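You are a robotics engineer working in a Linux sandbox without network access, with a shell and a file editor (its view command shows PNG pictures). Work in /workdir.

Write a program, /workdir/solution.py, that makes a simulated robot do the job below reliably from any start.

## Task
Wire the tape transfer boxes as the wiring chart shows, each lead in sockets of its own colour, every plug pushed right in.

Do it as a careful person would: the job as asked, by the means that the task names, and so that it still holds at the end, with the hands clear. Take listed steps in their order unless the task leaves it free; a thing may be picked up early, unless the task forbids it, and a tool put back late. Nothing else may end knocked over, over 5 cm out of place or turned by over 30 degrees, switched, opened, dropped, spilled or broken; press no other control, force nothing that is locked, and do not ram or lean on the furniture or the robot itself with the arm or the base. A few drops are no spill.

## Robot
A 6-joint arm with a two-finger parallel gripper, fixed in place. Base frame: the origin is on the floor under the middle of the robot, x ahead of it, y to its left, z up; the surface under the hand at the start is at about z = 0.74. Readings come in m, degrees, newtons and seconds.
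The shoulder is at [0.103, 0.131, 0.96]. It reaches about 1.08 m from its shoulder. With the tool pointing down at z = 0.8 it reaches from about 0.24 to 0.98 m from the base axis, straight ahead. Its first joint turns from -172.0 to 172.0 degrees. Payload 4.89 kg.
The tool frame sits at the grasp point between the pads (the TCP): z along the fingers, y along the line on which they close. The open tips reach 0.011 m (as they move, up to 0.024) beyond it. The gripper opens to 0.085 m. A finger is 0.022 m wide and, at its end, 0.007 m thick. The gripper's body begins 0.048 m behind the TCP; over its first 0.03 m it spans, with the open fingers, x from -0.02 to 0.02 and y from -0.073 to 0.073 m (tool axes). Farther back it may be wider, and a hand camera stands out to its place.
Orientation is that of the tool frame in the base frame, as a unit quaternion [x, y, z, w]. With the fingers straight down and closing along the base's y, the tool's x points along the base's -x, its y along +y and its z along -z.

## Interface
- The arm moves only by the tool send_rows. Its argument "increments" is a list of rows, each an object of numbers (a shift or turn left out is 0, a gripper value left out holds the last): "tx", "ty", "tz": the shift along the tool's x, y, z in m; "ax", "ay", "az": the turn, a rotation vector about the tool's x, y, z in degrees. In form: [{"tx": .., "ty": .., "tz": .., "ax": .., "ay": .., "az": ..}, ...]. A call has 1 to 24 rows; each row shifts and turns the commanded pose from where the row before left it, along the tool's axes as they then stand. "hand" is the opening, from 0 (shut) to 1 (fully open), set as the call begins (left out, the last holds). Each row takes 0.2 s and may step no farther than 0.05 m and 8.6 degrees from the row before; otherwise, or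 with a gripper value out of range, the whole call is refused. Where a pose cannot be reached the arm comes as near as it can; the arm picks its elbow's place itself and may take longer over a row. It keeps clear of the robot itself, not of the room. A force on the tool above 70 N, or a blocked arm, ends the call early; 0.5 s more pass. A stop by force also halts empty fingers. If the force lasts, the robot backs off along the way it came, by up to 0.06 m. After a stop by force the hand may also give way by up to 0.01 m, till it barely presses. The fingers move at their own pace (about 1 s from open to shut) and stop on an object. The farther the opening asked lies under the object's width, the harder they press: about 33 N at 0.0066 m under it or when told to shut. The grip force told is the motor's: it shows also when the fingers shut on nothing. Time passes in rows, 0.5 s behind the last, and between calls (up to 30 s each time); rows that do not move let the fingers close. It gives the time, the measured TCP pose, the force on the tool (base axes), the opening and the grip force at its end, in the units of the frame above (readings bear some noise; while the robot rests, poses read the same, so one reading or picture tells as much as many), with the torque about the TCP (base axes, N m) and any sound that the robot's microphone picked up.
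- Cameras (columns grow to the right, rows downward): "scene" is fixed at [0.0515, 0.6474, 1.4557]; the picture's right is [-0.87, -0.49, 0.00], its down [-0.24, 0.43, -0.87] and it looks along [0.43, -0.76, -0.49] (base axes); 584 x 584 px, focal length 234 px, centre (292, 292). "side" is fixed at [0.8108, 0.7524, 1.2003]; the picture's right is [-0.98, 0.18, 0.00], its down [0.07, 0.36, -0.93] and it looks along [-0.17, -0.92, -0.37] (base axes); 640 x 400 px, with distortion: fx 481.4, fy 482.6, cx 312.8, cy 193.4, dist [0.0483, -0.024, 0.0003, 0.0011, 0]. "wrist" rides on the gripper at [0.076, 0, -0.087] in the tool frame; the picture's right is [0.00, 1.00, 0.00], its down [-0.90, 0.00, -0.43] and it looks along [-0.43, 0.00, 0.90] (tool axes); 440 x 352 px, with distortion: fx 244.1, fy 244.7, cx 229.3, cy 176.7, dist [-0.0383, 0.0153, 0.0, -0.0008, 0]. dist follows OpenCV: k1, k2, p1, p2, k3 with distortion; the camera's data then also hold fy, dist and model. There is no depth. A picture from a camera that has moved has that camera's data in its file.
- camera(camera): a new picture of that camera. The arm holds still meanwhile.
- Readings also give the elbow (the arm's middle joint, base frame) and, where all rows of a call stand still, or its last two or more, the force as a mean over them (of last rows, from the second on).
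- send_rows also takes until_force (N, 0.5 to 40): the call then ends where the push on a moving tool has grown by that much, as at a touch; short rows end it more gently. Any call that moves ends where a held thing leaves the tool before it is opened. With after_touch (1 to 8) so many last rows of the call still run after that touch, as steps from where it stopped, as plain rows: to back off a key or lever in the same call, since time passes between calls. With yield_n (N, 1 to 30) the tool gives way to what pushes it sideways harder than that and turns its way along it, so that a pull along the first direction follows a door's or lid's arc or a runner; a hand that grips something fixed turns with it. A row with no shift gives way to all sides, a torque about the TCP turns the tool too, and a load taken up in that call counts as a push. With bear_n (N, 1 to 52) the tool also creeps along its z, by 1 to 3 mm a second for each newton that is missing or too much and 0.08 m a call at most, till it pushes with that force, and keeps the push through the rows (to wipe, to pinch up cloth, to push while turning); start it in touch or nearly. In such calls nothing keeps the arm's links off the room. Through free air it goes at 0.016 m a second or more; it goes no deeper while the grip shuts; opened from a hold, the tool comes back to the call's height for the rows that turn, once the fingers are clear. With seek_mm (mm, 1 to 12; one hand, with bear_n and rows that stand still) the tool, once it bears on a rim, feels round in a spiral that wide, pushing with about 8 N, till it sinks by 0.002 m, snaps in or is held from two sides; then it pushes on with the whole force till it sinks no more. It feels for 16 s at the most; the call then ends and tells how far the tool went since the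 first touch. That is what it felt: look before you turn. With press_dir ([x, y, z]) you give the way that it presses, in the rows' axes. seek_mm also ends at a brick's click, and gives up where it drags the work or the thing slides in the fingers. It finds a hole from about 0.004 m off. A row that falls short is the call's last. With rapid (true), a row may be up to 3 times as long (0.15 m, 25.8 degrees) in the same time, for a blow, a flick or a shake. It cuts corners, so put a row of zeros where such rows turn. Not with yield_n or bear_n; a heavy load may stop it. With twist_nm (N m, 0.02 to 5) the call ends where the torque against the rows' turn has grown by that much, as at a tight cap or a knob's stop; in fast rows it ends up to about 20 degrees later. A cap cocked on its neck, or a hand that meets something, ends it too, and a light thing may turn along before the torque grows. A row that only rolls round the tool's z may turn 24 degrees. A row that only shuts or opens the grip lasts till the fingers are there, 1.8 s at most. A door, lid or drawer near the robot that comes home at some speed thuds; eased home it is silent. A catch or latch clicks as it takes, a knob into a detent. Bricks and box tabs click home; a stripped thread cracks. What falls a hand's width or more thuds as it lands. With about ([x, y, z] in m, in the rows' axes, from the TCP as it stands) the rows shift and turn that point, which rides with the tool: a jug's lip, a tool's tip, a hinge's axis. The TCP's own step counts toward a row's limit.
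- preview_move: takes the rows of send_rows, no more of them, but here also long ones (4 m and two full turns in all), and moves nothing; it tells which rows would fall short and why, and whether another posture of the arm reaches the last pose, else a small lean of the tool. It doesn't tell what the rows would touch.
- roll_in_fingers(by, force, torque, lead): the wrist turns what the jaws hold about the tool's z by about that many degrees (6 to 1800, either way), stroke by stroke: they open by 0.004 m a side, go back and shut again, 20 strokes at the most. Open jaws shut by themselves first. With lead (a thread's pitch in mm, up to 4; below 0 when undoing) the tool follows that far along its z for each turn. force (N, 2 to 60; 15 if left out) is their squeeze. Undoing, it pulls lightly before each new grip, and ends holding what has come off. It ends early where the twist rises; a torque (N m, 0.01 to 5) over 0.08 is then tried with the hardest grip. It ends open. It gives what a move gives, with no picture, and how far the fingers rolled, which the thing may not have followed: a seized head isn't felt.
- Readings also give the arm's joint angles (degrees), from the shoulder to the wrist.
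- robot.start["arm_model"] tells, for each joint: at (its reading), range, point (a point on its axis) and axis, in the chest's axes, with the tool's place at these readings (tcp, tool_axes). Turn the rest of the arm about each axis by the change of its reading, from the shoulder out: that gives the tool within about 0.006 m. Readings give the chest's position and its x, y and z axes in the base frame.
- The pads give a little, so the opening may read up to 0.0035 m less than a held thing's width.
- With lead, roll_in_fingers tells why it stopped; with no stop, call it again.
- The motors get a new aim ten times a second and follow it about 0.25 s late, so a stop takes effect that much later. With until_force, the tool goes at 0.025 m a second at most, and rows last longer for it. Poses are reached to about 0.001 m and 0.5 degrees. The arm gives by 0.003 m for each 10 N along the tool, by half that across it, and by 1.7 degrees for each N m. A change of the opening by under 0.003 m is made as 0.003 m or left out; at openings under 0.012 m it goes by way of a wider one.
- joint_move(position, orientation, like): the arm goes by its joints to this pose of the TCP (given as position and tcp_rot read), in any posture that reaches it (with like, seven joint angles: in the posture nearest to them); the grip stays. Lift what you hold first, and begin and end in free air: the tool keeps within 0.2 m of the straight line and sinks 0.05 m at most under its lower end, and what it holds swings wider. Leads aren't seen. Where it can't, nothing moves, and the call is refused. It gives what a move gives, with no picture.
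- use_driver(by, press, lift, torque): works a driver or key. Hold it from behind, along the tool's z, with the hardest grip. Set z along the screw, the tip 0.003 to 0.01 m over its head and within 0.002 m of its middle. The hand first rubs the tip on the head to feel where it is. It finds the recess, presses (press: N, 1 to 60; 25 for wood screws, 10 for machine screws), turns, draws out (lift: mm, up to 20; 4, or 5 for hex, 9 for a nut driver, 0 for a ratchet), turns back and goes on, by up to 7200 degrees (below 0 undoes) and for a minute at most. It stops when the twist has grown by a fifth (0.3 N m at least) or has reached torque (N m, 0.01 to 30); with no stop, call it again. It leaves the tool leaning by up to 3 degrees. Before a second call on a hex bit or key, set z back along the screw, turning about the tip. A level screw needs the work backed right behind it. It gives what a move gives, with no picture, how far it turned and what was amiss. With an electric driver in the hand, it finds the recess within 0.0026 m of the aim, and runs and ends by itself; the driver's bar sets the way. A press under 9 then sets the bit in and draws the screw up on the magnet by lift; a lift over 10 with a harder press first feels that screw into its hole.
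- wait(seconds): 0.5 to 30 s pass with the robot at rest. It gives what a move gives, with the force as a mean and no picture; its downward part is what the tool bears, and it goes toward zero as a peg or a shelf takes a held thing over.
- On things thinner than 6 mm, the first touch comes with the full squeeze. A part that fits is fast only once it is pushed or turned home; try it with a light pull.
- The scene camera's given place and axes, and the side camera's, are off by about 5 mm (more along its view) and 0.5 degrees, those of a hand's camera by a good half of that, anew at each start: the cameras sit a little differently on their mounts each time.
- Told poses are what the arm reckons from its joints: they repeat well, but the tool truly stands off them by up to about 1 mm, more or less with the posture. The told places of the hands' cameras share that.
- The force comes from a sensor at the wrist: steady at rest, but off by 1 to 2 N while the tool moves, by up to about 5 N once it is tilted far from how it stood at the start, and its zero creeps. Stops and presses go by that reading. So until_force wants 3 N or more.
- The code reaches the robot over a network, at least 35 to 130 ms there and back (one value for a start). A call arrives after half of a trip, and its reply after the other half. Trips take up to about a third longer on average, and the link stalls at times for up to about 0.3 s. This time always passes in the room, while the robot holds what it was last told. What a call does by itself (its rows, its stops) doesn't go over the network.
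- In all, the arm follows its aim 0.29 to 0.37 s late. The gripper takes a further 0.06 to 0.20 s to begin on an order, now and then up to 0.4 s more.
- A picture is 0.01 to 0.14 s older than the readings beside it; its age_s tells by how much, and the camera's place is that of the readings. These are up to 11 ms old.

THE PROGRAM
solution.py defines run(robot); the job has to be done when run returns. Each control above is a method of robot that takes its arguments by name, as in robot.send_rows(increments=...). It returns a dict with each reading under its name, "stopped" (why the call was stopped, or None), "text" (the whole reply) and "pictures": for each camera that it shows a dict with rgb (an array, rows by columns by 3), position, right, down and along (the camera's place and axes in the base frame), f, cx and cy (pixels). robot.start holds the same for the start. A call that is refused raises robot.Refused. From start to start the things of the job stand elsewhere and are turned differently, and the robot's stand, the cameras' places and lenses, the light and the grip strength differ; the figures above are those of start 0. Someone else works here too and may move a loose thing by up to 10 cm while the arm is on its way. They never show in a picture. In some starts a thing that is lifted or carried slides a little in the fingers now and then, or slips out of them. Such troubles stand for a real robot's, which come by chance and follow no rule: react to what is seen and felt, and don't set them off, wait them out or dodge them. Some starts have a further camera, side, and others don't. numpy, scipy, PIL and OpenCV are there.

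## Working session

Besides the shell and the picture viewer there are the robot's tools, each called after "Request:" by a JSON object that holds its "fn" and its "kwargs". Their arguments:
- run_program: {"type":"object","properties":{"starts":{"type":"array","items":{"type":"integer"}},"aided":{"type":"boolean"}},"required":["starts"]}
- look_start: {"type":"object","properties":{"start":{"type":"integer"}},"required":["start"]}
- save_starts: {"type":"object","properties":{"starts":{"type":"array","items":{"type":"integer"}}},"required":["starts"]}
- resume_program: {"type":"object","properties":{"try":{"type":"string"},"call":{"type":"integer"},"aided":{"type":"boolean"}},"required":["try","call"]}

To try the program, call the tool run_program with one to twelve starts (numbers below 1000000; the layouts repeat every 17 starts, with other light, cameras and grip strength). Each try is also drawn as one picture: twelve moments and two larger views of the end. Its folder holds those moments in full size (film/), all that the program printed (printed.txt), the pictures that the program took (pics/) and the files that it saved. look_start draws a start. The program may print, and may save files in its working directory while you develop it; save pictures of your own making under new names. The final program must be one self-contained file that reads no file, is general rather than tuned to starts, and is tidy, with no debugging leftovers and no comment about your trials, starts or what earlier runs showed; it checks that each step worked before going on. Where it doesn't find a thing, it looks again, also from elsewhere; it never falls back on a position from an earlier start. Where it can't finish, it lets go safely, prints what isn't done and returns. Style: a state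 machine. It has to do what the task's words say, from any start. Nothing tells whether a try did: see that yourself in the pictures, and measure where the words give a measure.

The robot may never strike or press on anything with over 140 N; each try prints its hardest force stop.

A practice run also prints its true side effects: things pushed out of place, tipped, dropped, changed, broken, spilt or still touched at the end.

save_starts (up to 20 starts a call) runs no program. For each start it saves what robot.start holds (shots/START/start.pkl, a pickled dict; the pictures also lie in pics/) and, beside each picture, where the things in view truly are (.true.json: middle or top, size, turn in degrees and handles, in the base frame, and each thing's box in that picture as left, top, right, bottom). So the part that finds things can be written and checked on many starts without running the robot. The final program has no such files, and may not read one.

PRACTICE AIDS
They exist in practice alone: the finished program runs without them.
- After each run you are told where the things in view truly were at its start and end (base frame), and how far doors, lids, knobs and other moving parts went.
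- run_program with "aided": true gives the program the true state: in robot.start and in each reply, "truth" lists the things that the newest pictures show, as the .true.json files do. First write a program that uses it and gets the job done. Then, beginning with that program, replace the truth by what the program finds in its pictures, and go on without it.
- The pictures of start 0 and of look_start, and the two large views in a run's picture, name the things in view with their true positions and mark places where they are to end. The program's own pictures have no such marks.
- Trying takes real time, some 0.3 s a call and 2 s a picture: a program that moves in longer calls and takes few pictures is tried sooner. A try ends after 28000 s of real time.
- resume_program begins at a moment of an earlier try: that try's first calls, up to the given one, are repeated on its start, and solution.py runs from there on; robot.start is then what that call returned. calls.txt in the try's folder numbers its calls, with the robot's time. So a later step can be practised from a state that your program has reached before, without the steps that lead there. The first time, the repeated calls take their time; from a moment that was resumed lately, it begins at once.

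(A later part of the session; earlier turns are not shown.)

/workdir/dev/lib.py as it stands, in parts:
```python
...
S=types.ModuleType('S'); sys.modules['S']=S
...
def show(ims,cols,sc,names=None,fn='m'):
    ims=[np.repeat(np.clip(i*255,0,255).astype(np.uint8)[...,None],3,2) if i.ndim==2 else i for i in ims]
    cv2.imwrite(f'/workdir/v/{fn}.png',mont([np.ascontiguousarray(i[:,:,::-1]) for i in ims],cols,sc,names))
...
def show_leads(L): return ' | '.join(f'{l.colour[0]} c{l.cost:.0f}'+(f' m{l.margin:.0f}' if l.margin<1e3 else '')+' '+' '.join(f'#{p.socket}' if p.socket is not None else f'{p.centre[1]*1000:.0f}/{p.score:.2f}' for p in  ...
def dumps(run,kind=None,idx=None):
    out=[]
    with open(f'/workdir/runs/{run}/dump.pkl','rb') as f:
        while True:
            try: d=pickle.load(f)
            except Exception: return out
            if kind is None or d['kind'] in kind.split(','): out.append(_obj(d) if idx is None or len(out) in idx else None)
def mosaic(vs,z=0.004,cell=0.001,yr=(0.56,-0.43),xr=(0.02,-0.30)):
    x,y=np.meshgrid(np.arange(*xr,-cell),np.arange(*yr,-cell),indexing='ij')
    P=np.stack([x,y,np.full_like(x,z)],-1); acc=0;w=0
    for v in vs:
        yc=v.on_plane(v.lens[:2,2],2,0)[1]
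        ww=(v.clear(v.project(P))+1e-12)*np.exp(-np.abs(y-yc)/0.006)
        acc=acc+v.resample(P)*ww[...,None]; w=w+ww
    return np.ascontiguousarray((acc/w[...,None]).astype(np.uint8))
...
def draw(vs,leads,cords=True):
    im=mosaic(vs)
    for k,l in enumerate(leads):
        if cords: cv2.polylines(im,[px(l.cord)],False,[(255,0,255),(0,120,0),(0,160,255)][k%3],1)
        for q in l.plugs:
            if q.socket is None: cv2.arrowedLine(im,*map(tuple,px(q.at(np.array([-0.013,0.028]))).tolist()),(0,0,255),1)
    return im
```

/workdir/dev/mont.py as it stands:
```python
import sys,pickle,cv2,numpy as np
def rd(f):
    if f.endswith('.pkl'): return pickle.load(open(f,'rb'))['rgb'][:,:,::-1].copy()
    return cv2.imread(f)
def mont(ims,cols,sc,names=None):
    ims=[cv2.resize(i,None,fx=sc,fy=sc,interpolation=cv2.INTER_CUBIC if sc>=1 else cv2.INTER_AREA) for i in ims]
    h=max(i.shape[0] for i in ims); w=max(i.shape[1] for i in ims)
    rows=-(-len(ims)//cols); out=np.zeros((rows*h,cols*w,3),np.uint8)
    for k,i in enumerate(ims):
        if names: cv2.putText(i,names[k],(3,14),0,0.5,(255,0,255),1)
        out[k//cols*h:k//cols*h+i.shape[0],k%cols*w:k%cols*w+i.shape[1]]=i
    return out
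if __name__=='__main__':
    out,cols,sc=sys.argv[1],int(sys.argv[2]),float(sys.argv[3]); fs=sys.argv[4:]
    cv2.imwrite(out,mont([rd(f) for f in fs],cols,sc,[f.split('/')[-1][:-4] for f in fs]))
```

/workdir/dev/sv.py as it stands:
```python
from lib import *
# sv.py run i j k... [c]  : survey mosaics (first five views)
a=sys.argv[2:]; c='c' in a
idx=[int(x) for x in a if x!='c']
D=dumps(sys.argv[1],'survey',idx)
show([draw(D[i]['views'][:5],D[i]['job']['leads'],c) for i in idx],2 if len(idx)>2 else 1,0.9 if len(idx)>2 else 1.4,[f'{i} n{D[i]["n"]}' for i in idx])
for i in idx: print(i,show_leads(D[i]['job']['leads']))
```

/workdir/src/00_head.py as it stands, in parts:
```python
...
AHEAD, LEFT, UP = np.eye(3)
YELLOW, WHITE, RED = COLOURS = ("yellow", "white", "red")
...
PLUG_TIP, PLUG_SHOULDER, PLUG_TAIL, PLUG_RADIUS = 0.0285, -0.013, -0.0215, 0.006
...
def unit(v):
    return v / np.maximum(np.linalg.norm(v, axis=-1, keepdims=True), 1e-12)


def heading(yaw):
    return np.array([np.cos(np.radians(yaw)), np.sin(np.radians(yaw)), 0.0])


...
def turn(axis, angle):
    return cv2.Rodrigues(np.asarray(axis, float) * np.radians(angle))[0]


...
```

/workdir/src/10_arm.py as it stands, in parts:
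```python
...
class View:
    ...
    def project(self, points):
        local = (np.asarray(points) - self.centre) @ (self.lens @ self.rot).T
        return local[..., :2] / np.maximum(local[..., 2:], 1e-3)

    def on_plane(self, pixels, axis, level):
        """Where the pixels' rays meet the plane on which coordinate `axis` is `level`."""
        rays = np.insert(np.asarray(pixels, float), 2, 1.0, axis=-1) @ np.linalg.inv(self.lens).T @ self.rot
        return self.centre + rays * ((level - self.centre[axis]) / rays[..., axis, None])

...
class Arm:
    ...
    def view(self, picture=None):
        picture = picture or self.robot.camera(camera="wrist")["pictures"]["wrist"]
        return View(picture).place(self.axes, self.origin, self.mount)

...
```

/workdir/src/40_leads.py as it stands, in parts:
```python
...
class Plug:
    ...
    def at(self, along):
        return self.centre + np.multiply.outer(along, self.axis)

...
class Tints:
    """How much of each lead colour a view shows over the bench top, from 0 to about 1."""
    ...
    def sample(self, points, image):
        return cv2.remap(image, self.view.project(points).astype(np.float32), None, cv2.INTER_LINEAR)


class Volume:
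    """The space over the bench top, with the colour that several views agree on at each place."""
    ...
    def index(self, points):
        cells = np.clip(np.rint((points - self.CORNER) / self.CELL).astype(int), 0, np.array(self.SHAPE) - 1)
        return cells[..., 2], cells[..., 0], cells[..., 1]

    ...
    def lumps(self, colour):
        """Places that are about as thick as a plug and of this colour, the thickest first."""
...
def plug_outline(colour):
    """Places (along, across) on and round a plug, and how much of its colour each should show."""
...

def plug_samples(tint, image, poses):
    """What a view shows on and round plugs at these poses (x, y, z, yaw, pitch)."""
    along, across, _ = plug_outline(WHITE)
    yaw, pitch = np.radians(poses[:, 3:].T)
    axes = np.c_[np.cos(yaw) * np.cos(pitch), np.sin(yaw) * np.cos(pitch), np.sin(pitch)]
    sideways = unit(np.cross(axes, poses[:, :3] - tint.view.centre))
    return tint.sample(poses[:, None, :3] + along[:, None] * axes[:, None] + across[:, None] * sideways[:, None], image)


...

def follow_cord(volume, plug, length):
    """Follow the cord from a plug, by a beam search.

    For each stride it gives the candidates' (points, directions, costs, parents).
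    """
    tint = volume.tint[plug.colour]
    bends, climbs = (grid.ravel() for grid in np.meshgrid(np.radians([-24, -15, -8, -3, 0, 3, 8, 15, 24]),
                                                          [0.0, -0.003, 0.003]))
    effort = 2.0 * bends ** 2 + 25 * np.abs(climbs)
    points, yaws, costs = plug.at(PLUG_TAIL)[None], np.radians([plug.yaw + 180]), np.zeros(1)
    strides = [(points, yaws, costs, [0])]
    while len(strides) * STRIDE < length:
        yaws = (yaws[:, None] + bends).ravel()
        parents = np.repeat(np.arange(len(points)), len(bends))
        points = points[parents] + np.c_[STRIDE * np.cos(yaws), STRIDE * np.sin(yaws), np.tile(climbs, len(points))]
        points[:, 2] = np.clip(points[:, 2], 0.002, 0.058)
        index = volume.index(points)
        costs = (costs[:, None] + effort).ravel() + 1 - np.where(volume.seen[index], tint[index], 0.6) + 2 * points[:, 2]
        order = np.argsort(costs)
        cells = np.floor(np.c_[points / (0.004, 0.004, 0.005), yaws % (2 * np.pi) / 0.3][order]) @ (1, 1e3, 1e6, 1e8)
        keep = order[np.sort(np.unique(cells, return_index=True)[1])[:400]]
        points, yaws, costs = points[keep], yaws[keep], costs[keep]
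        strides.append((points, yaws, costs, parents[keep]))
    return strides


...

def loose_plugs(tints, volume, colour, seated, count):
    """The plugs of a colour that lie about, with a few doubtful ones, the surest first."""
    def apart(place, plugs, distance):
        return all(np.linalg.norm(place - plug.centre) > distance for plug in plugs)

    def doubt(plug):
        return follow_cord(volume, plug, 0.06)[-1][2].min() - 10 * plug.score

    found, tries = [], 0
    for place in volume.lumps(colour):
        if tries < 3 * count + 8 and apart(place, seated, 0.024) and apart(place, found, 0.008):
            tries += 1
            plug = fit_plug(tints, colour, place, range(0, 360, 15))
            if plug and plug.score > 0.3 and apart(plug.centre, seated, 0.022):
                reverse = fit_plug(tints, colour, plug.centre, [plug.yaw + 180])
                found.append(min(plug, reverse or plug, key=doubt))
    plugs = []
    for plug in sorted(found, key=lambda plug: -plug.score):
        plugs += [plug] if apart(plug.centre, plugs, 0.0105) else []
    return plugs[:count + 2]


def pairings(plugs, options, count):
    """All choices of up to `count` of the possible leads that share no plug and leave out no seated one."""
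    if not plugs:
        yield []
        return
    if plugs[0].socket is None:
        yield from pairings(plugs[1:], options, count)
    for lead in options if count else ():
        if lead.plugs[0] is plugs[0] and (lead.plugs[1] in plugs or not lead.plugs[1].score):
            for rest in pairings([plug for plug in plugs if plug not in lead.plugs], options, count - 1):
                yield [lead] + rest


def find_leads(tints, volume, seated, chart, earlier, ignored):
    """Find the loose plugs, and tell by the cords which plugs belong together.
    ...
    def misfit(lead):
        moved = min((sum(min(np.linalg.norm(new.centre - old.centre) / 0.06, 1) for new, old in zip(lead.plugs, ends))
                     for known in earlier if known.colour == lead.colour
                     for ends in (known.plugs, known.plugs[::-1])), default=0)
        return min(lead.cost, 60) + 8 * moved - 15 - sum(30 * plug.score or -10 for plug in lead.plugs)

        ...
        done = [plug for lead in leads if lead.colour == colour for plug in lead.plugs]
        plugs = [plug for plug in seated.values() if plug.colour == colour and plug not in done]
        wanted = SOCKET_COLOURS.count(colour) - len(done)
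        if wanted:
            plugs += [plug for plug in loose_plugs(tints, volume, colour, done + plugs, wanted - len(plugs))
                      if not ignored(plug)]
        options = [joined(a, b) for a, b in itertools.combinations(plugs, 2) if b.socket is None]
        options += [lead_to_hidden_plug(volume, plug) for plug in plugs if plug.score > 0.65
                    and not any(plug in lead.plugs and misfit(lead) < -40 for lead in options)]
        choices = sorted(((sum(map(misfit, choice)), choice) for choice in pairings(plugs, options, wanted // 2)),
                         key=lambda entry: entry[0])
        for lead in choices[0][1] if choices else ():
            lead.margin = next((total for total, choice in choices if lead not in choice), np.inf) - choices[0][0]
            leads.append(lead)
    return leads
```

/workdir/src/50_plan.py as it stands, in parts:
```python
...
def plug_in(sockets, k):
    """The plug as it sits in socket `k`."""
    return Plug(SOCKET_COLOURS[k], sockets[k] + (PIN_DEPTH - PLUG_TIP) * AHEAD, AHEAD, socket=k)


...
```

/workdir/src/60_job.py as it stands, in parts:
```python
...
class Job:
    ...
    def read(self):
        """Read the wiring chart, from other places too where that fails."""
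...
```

View /workdir/v/m.png

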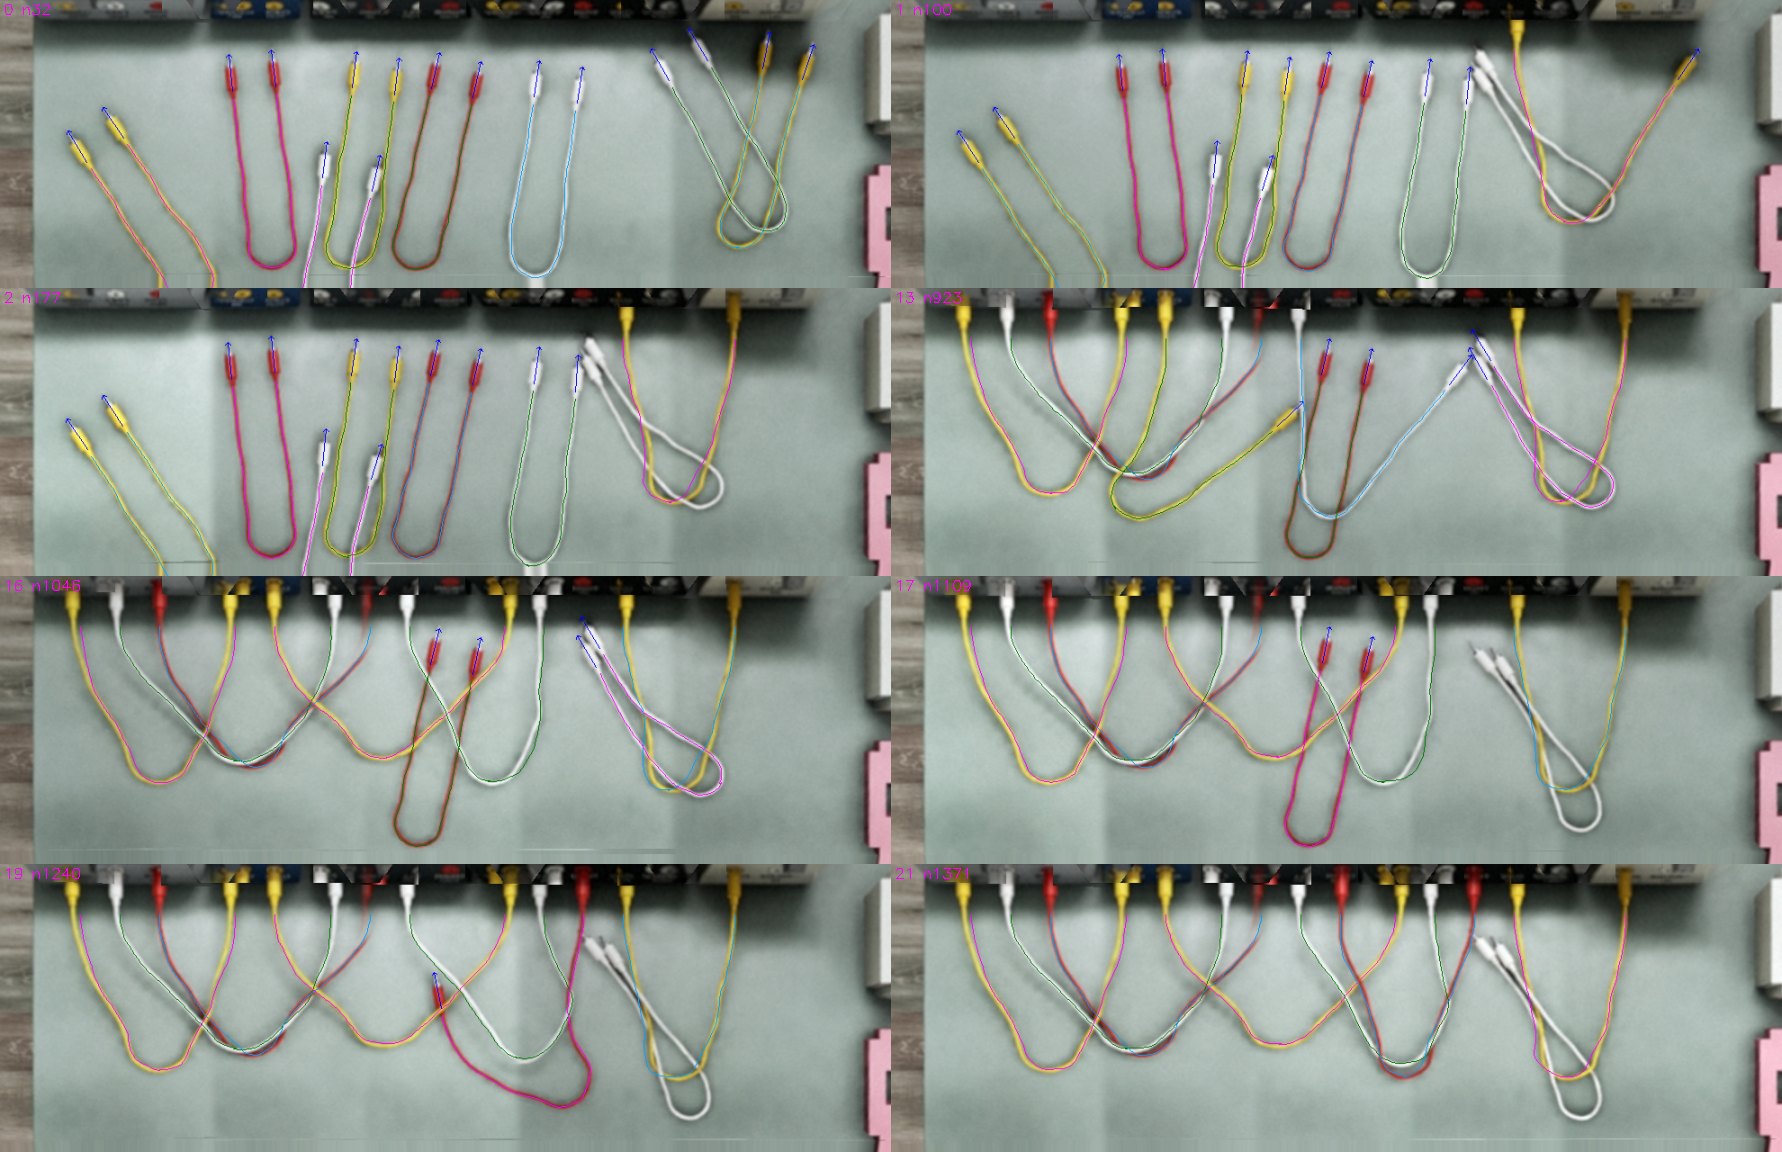

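```bash
cd /workdir/dev && python sv.py 013_start20 0 8 9 10 15 16 18 19 25 26 31 32 33 34 c >/dev/null; python lg.py 013_start20 3 3 v; python lg.py 013_start20 22 22 v;  python lg.py 013_start17 1 1 v | tail -12
```

```text
--- 3
survey 153.4 98
leads w c23 #1 #5 | y c15 m30 #3 474/0.98 | y c11 m40 149/0.98 147/0.97 | y c11 m61 -336/0.97 -277/0.96 | w c7 m44 -115/0.90 -70/0.90 | w c8 m56 -180/0.88 -225/0.86 | r c14 m29 405/0.98 342/0.97 | r c6 m48 96/0.97 51/0.97
moves ((-0.14 y 474 0 0 q) (0.69 y 147 9 0 q) (0.73 w -180 13 0 q) (1.25 w -225 15 1 q) (1.54 y 149 4 0 a) (1.68 r 342 6 0 q))
plug yellow [-161.7 474.09 7.43] 64.61 4.811 ([-163.4 474.19 7.77] 67.67 11.38 0.9722)
grasp False False 0.024 0.04379 0 [-163.4 474.19 7.77]
touch True 0.7825 [ 0.38 -0.14 -0.72]
grip 12.3 35.5 [-0.42 0.57 -0.5 ]
spot [-165. 474.12 6. ]
--- 22
survey 993 614
leads y c20 #0 #3 | w c20 #1 #5 | w c33 #13 #15 | y c44 m26 #9 101/0.90 | y c12 m38 -327/0.97 -276/0.96 | w c14 m67 #7 -108/0.87 | r c26 m55 #6 373/0.96 | r c16 m47 51/0.90 94/0.71
moves ((-0.09 r 373 2 0 q) (2.14 w -108 10 0 q) (3.37 y -276 12 1 c) (3.9 y -327 14 0 q) (5.41 r 51 11 1 c) (6.06 r 94 8 0 c))
plug red [-41.04 372.53 8.44] 17.94 -5.249 ([-40.07 373.29 7.8 ] 19.09 -5.585 0.9616)
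grasp True False 0.024 0.02349 2 [-40.07 373.29 7.8 ]
touch True 0.8825 [ 0.48 0.33 -0.62]
grip 12.1 35.6 [-0.21 0.49 -0.4 ]
carried True 0 12.1 [-0.78 0.07 -0.5 ] None
 enter 2 tip [3.45 0.31 1.44] F [-1.56 0.71 1.4 ] open 12.1 stopped in row 7: the force on the tool chang {'snap': 9}
 seek 2 tip [ 6.27 -0.16 1.43] F [-0.85 0.14 -0.7 ] open 12.1 stopped in row 10: it sank and bears again, o {'snap': 9}
 push 2 tip [ 6.25 -0.25 1.02] F [ 1.2 0.78 -1.4 ] open 12.1 None {'snap': 9}
 felt 3.253 [ 0.14 -0. 0.1 ]
press 1042 641
 narrow [-41.77 -0.33 -0.28] F [-0.35 -0.07 -0.9 ] open 8.4 None {'snap': 9}
 contact [-37.61 0.62 -1.54] F [-0.42 -0.99 -0.3 ] open 8.4 stopped in row 5: the force on the tool chang {'snap': 9}
 pressed [-28.11 -0.86 1.52] F [-1.84 2.4 0.1 ] open 8.4 None {'snap': 10}
press 2 depth 13.77 felt 27.86 snap True
grasp True False 0.024 0.04421 14 [ -57.23 -321.64 7.57]
touch True 1.692 [-0.27 -0.21 0.19]
grip 12.4 39.8 [0. 1.13 0.4 ]
carried True 0 12.4 [-0.14 0.28 0.3 ] None
 enter 14 tip [4.75 0.01 0.09] F [-1.56 0.28 1.2 ] open 12.4 stopped in row 7: the force on the tool chang {'snap': 1}
 push 14 tip [ 9.65 -0.05 0.8 ] F [1.56 1.56 2.3 ] open 12.4 None {'snap': 1}
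 felt 1.131 [-0.07 0.07 -0.1 ]
press 163.5 116
 narrow [-41.76 0.69 -0.6 ] F [-0.35 0.5 0.3 ] open 8 None {'snap': 1}
 contact [-37.34 -0.04 -0.47] F [-1.41 -0.14 0.7 ] open 8 stopped in row 5: the force on the tool chang {'snap': 1}
 pressed [-28.95 0.49 -3.72] F [-0.14 -0.28 0.2 ] open 8 None {'snap': 2}
press 14 depth 11.13 felt 6.152 snap True
```

View /workdir/v/m.png

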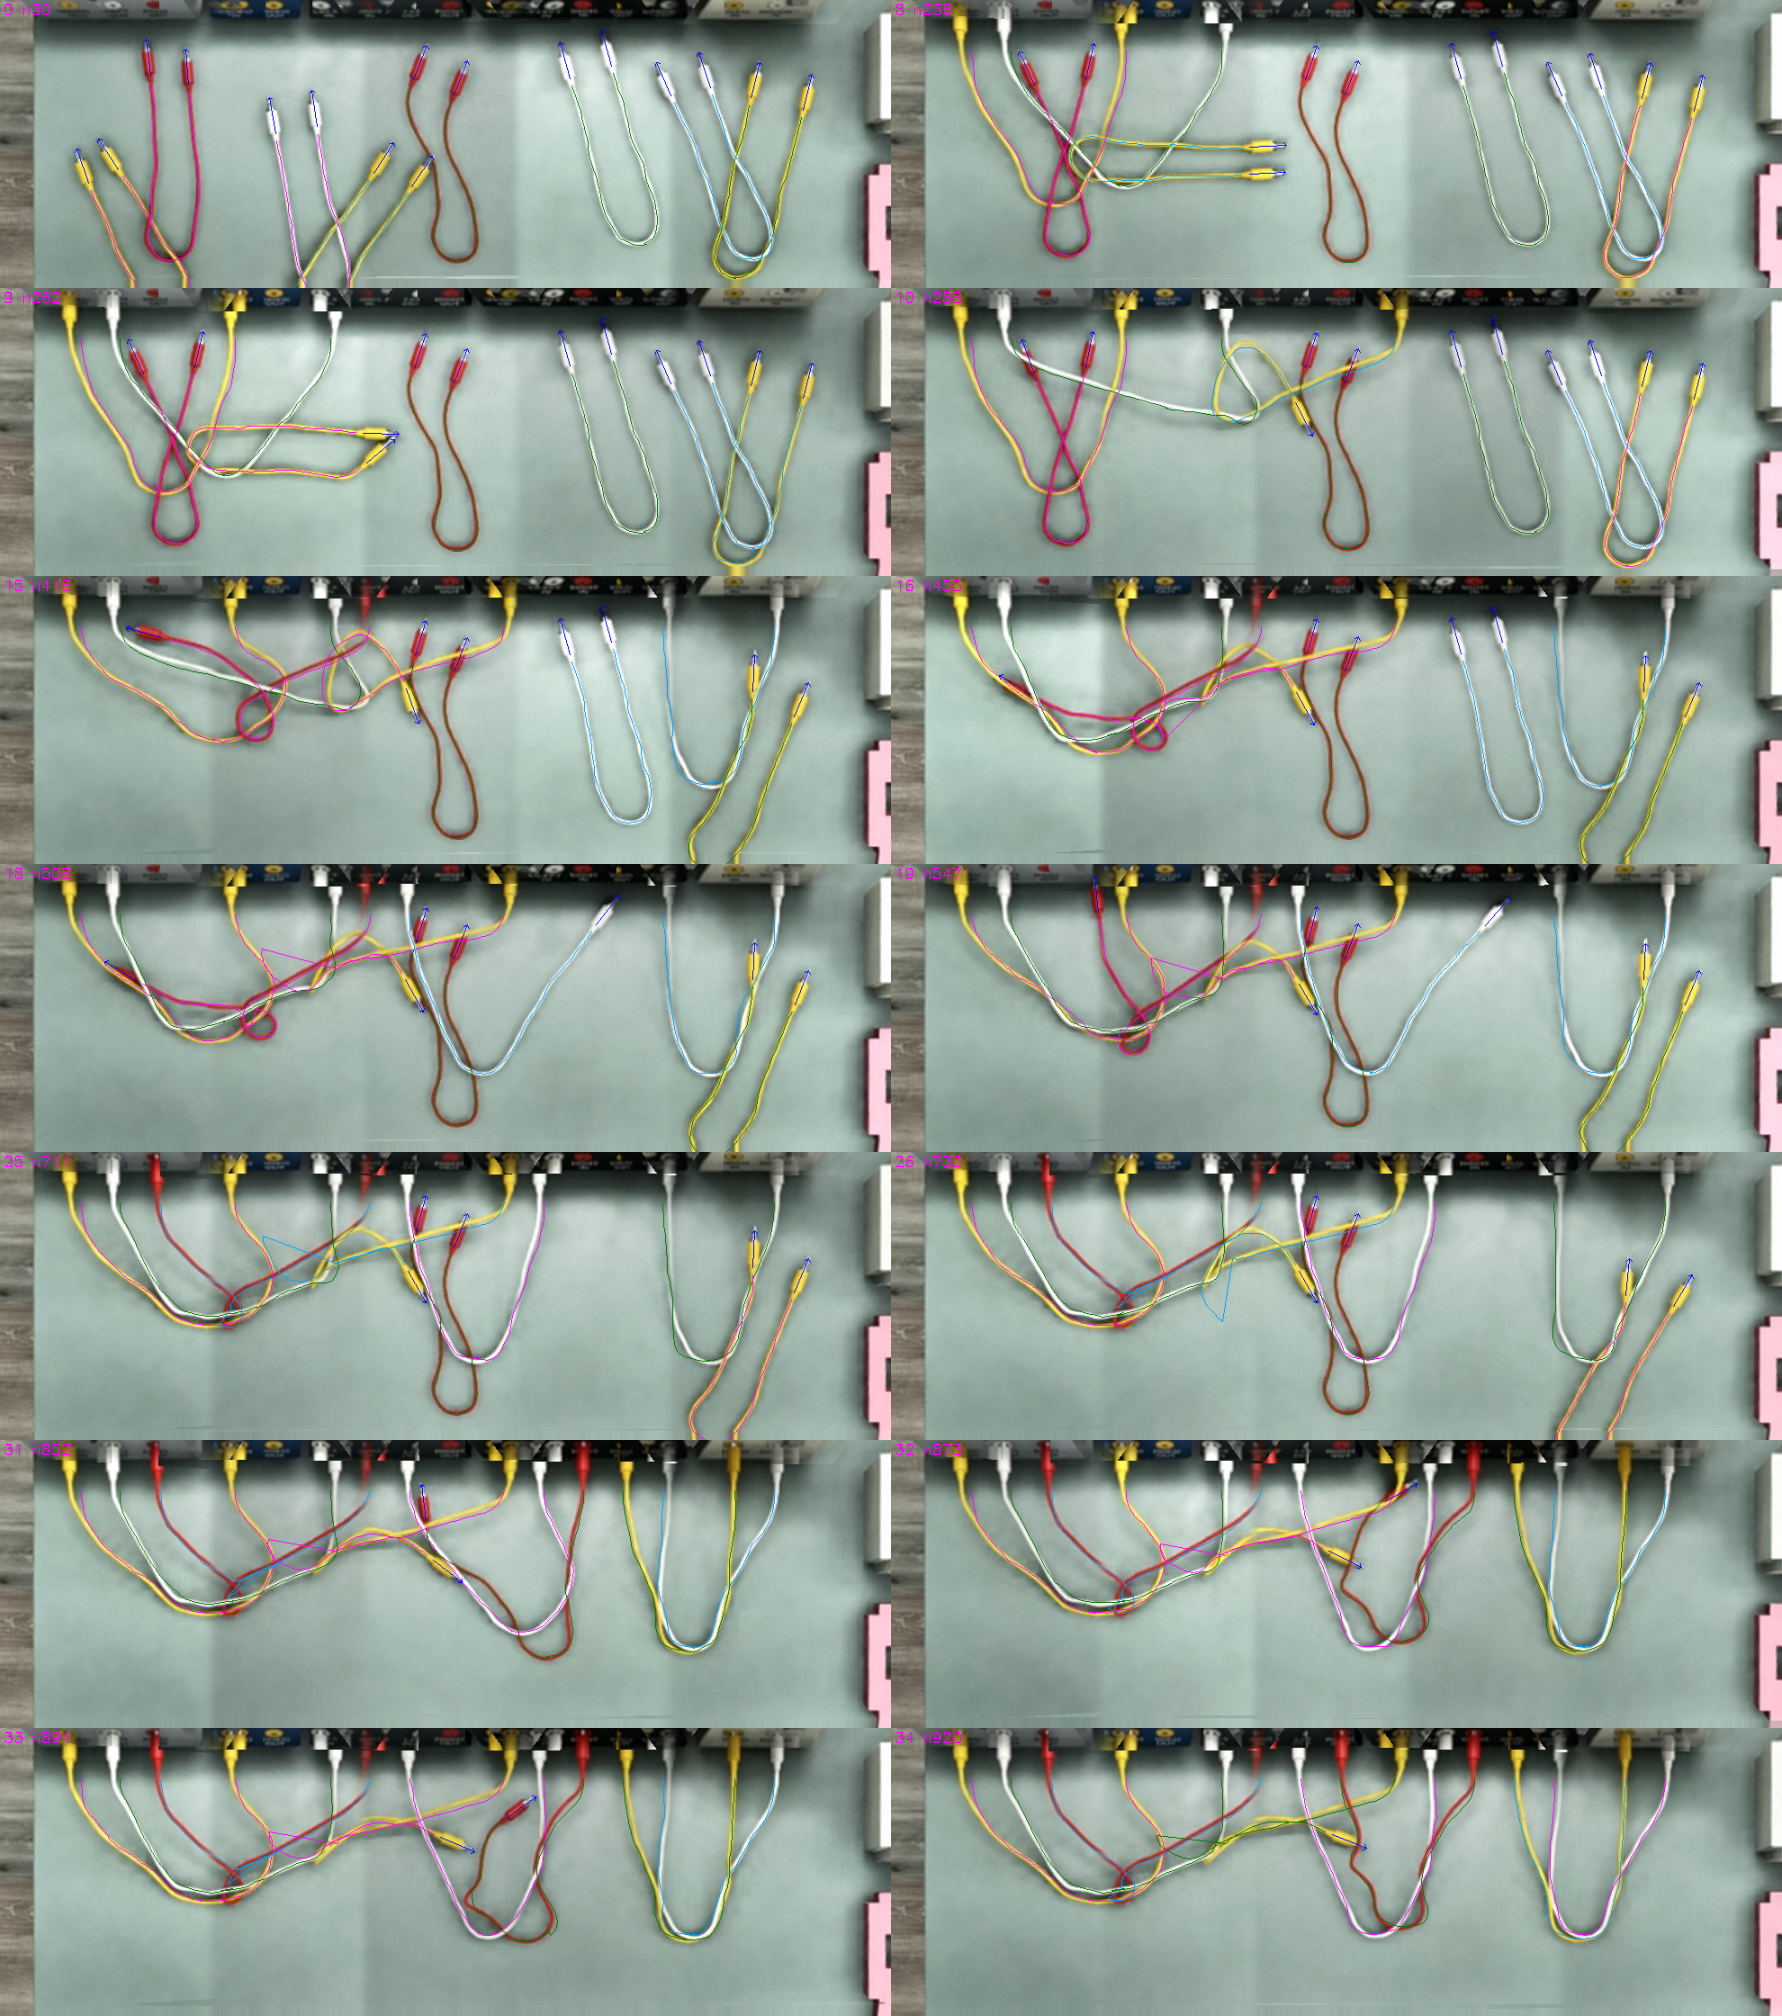

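```bash
cd /workdir/dev && python - <<'E'
from lib import *
D=dumps('013_start20','survey',range(0,15))
ims=[];nm=[]
for i in (0,1,2,3,4): 
    ims.append(mosaic(D[i]['views'][:5],cell=0.0007,yr=(0.53,0.08),xr=(0.0,-0.30))); nm.append(str(i))
for i in (10,11,12,13):
    ims.append(mosaic(D[i]['views'][:5],cell=0.0007,yr=(0.05,-0.40),xr=(0.0,-0.30))); nm.append(str(i))
show(ims,3,0.95,nm)
E
python lg.py 013_start20 4 7 v | grep -E "^(plug|grasp)"
```

```text
plug yellow [-153.53 484.37 6.74] 52.37 2.74 ([-154.5 484.91 7.31] 53.88 6.543 0.9725)
grasp False False 0.024 0.04423 0 [-154.5 484.91 7.31]
plug yellow [-141.13 484.82 7.31] 44.41 -0.6298 ([-141.68 486.07 6.61] 44.36 6.275 0.9694)
grasp False False 0.024 0.0448 0 [-141.68 486.07 6.61]
plug yellow [-129.06 483.55 6.6 ] 39.33 1.029 ([-129.53 484.38 6.58] 39.37 7.866 0.9551)
grasp False False 0.024 0.04462 0 [-129.53 484.38 6.58]
plug yellow [-127.92 484.11 5.63] 36.35 2.442 ([-127.75 484.27 6.42] 35.34 4.218 0.9489)
grasp True False 0.024 0.04428 0 [-127.75 484.27 6.42]
```

View /workdir/v/m.png

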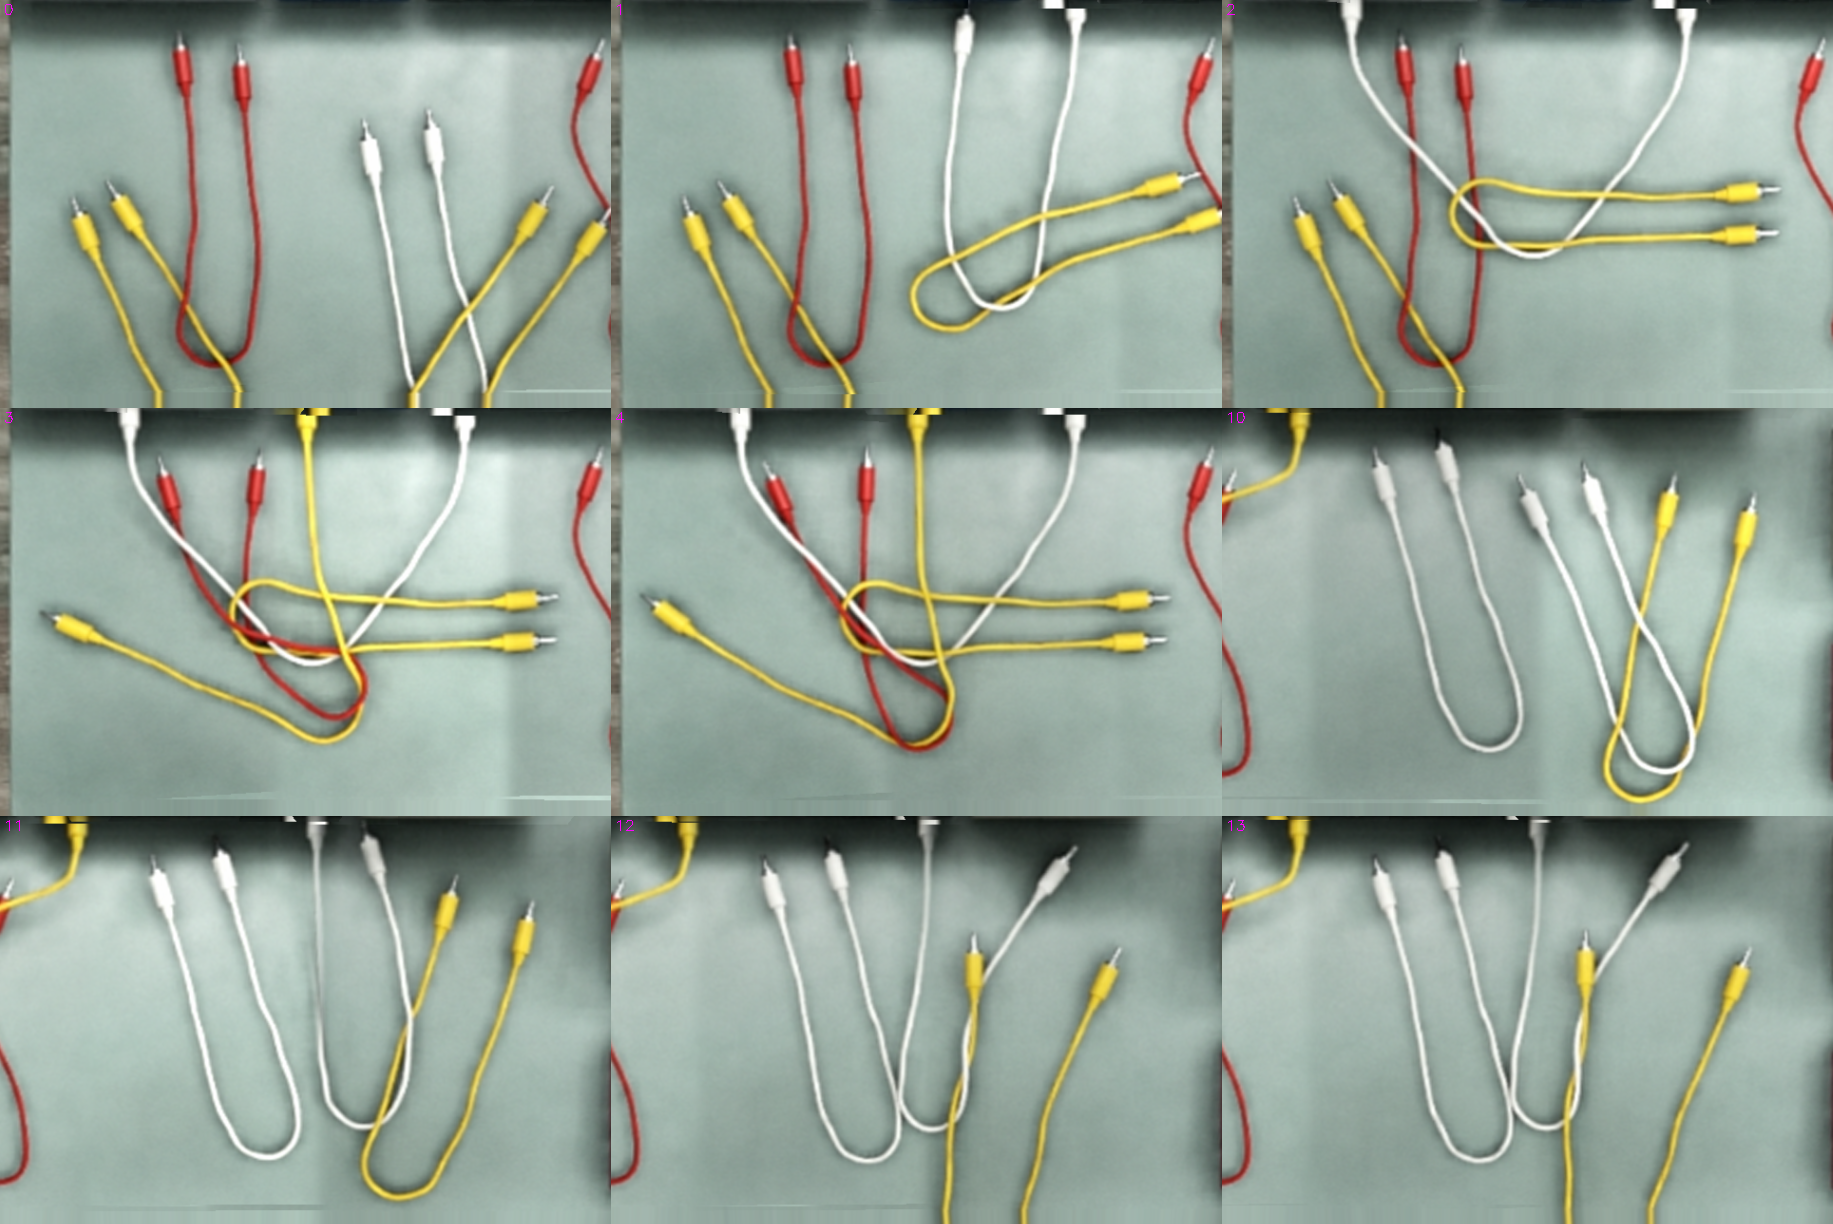

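```bash
cd /workdir && python - <<'E'
def sub(fn,a,b):
    s=open(fn).read(); assert s.count(a)==1,(fn,a); open(fn,'w').write(s.replace(a,b))
l='src/40_leads.py'
s=open(l).read()
a=s.index('def plug_samples'); b=s.index('def follow_cord')
s=s[:a]+'''def plug_points(view, poses):
    """The places of the outline, facing the view, for plugs at these poses (x, y, z, yaw, pitch)."""
    along, across, _ = plug_outline(WHITE)
    yaw, pitch = np.radians(poses[:, 3:].T)
    axes = np.c_[np.cos(yaw) * np.cos(pitch), np.sin(yaw) * np.cos(pitch), np.sin(pitch)]
    sideways = unit(np.cross(axes, poses[:, :3] - view.centre))
    return poses[:, None, :3] + along[:, None] * axes[:, None] + across[:, None] * sideways[:, None]


def in_sight(tint, points, others):
    """Which points the view shows, apart from those in line with other plugs."""
    seen, rays = tint.sample(points[None], tint.valid)[0] > 0.99, unit(points - tint.view.centre)
    for other in others:
        spine = other.at(np.linspace(-0.016, 0.01, 7)) - tint.view.centre
        seen &= np.linalg.norm(np.cross(rays[:, None], spine), axis=-1).min(1) > 0.0075
    return seen


def fit_plug(tints, colour, place, yaws, others=(), slide=0.012):
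    """The plug that best matches the views near `place` and one of `yaws`, or None if they don't show the place."""
    shown = [tint for tint in tints if in_sight(tint, place + 0.009 * np.array([AHEAD, -AHEAD, LEFT, -LEFT]), ()).all()]
    tints = sorted(shown, key=lambda tint: np.linalg.norm(tint.view.centre - place))[:3]
    if not tints:
        return None
    if len(tints) == 1:
        place = tints[0].view.on_plane(tints[0].view.project(place), 2, PLUG_RADIUS)
    others = [other for other in others if np.linalg.norm(other.centre - place) < 0.06]
    outline = plug_outline(colour)[2]
    poses = np.array([[*(place + s * heading(yaw)), yaw, 0] for yaw in yaws for s in np.arange(-slide, slide + 0.001, 0.004)])
    pose = poses[np.argmax(sum(tint.sample(plug_points(tint.view, poses), tint.maps[colour]) @ (outline - outline.mean())
                               for tint in tints))]
    steps = np.diag([0.0005, 0.0005, 0.0008, 1.5, 2.0])
    for _ in range(10):
        leeway = np.array([0.012, 20]) / (40 if len(tints) == 1 or pose[2] < 0.004 else 1)
        slopes, misses, scores = [steps[[2, 4]] / leeway[:, None]], [(pose[[2, 4]] - (PLUG_RADIUS, 0)) / leeway], []
        for tint in tints:
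            points = plug_points(tint.view, np.r_[[pose], pose + steps, pose - steps])
            seen, valid = tint.sample(points, tint.maps[colour]), in_sight(tint, points[0], others)
            (gain, floor), *_ = np.linalg.lstsq(np.c_[outline, np.ones(len(outline))] * valid[:, None], seen[0] * valid, rcond=None)
            gain = max(gain, 0.3)
            miss = (seen[0] - floor) / gain - outline
            weight = valid / np.hypot(0.3, miss)
            slopes.append(((seen[1:6] - seen[6:]) * weight / (2 * gain)).T)
            misses.append(miss * weight)
            likeness = 1 - np.minimum(miss ** 2, 0.3) @ valid / max(valid.sum(), 1) / outline.var()
            scores.append(likeness * min(1, gain / 0.5) * min(1, outline @ valid / outline.sum() / 0.6))
        change = np.linalg.lstsq(np.concatenate(slopes), -np.concatenate(misses), rcond=None)[0]
        pose = pose + steps @ np.clip(1.3 * change, -5, 5)
        if np.abs(change).max() < 0.05:
            break
    return Plug(colour, pose[:3], turn(UP, pose[3]) @ turn(LEFT, -pose[4]) @ AHEAD, float(np.mean(scores)))


def fit_twins(tints, plug):
    """Two plugs side by side, where they match the views better than this one does."""
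    aside = 0.0065 * heading(plug.yaw + 90)
    twins = [Plug(plug.colour, np.r_[plug.centre[:2], PLUG_RADIUS] + side * aside, plug.axis) for side in (1, -1)]
    for _ in range(5):
        a, b = twins
        twins = [b, fit_plug(tints, a.colour, a.centre, a.yaw + np.array([-15, 0, 15]), [b], 0.016) or a]
    a, b = twins
    return twins if min(a.score, b.score) > plug.score + 0.05 and np.linalg.norm(a.centre - b.centre) > 0.0105 else []


'''+s[b:]
a=s.index('def loose_plugs'); b=s.index('def pairings')
s=s[:a]+'''def loose_plugs(tints, volume, colour, seated, count):
    """The plugs of a colour that lie about, with a few doubtful ones, the surest first."""
    def apart(place, plugs, distance):
        return all(np.linalg.norm(place - plug.centre) > distance for plug in plugs)

    def doubt(plug):
        return follow_cord(volume, plug, 0.06)[-1][2].min() - 10 * plug.score

    def surest(candidates):
        chosen = []
        for plug in sorted(candidates, key=lambda plug: -plug.score):
            chosen += [plug] if apart(plug.centre, chosen, 0.0105) and apart(plug.centre, seated, 0.022) else []
        return chosen[:count + 2]

    found, tries = [], 0
    for place in volume.lumps(colour):
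        if tries < 3 * count + 8 and apart(place, seated, 0.024) and apart(place, found, 0.008):
            tries += 1
            plug = fit_plug(tints, colour, place, range(0, 360, 15))
            if plug and plug.score > 0.15:
                found.append(min(plug, fit_plug(tints, colour, plug.centre, [plug.yaw + 180]) or plug, key=doubt))
    found = surest(found)
    if sum(plug.score > 0.8 for plug in found) < count:
        found = surest(found + [twin for plug in found if plug.score < 0.8 for twin in fit_twins(tints, plug)])
        found = surest([plug if plug.score > 0.8 else
                        fit_plug(tints, colour, plug.centre, [plug.yaw], [other for other in found + seated if other is not plug
                                                                          and other.score > 0.5], 0.0) or plug for plug in found])
    return [plug for plug in found if plug.score > 0.3]


'''+s[b:]
s=s.replace("8 * moved - 15 - sum","8 * moved - 30 - sum").replace("misfit(lead) < -40","misfit(lead) < -55")
open(l,'w').write(s)
E
cd dev; cat > rl.py <<'E'
from lib import *
# rl.py run i j.. [f] : redo find_leads on stored surveys (f: first five views only)
def redo(d,prev,five):
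    j=d['job']; T=[S.Tints(v) for v in (d['views'][:5] if five else d['views'])]; V=S.Volume(T); j['chart']=[tuple(p) for p in j['chart']]
    seated={k:S.plug_in(j['sockets'],k) for k in j['seated']}
    return S.find_leads(T,V,seated,j['chart'],prev['job']['leads'] if prev else [],lambda p:False)
if __name__=='__main__':
    idx=[int(x) for x in sys.argv[2:] if x.isdigit()]; D=dumps(sys.argv[1],'survey',idx+[i-1 for i in idx]); ims=[]
    for i in idx:
        t=time.time(); L=redo(D[i],D[i-1] if i else None,'f' in sys.argv)
        print(i,round(time.time()-t,1),show_leads([l for l in L if l.loose])); ims.append(draw(D[i]['views'][:5],L))
    show(ims,2 if len(idx)>2 else 1,0.9 if len(idx)>2 else 1.4,[str(i) for i in idx])
E
python rl.py 013_start17 1 2 13 16 17 21 f; python rl.py 013_start17 1 13 17 21; python - <<'E'
from lib import *
from scipy.optimize import minimize
L=[l for l in dumps('013_start17','survey',[21])[21]['job']['leads']]+[l for l in dumps('013_start20','survey',[34])[34]['job']['leads'] if l.plugs[0].socket in(7,12,13)]+[l for l in dumps('013_start20','survey',[2])[2]['job']['leads'] if not l.loose]
def V(a,b,u,w,n=35):
    p,q=a.at(S.PLUG_TAIL),b.at(S.PLUG_TAIL); al=S.unit((q-p)*(1,1,0)); back=np.cross(al,S.UP); t=np.linspace(0,1,n)[:,None]
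    bz=lambda p,q,r,s:(1-t)**3*p+3*t*(1-t)**2*q+3*t*t*(1-t)*r+t**3*s
    for d in np.arange(0.21,0,-0.001):
        m=(p+q)/2+d*back; c=np.r_[bz(p,a.at(S.PLUG_TAIL-u),m-w*al,m),bz(m,m+w*al,b.at(S.PLUG_TAIL-u),q)]
        if np.linalg.norm(np.diff(c,axis=0),axis=1).sum()<0.408: return c
for u in (0.03,0.05,0.07,0.09):
    print(u,[np.round(np.mean([S.cdist(l.cord[:,:2],V(*l.plugs,u,w,100)[:,:2]).min(1).mean() for l in L])*1000,1) for w in (0.03,0.04,0.05,0.06)])
print(np.round(np.median([np.r_[l.cord[:35:3,2]] for l in L]+[np.r_[l.cord[::-1][:35:3,2]] for l in L],axis=0)*1000))
E
```

```text
1 6.0 y c21 m49 #12 -322/0.94 | y c12 m67 470/0.97 430/0.96 | y c9 m67 120/0.96 167/0.95 | w c24 m50 200/0.94 145/0.88 | w c15 m50 -35/0.88 -80/0.65 | r c8 m39 303/0.96 256/0.95 | r c8 m40 79/0.95 32/0.95
2 5.4 y c12 m68 470/0.97 430/0.96 | y c10 m68 168/0.96 121/0.95 | w c23 m59 201/0.95 145/0.89 | w c14 m60 -35/0.88 -80/0.65 | w c19 m10 -100/0.65 -97/0.00 | r c8 m39 303/0.95 256/0.95 | r c8 m40 32/0.95 79/0.95
13 4.4 y c13 m64 #4 122/0.95 | w c28 m32 #7 -67/0.83 | w c62 m8 536/1.00 524/1.00 | r c15 m36 78/0.95 32/0.95
16 3.4 w c19 m20 -99/0.68 -94/0.00 | r c13 m37 79/0.88 32/0.85
17 3.5 r c14 m36 78/0.87 32/0.86
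21 2.6 
1 7.9 y c21 m59 #12 -322/0.95 | y c8 m70 121/0.97 168/0.97 | y c4 m73 470/0.96 430/0.96 | w c8 m30 201/0.92 144/0.80 | w c13 m56 -35/0.81 -80/0.65 | r c6 m74 32/0.98 79/0.98 | r c6 m74 256/0.98 304/0.95
13 6.3 y c12 m68 #4 122/0.94 | w c25 m49 #7 -68/0.81 | w c19 m26 -96/0.80 -99/0.55 | r c11 m73 32/0.97 79/0.97
17 4.8 r c11 m71 32/0.92 79/0.89
21 4.0 w c22 m18 -121/0.52 -99/0.35
0.03 [np.float64(7.6), np.float64(7.6), np.float64(7.8), np.float64(8.1)]
0.05 [np.float64(7.4), np.float64(7.6), np.float64(8.0), np.float64(8.6)]
0.07 [np.float64(7.8), np.float64(8.1), np.float64(8.6), np.float64(9.3)]
0.09 [np.float64(8.4), np.float64(8.9), np.float64(9.4), np.float64(10.1)]
[40. 34. 34. 31. 25. 22. 19. 19. 19. 19. 19. 19.]
```

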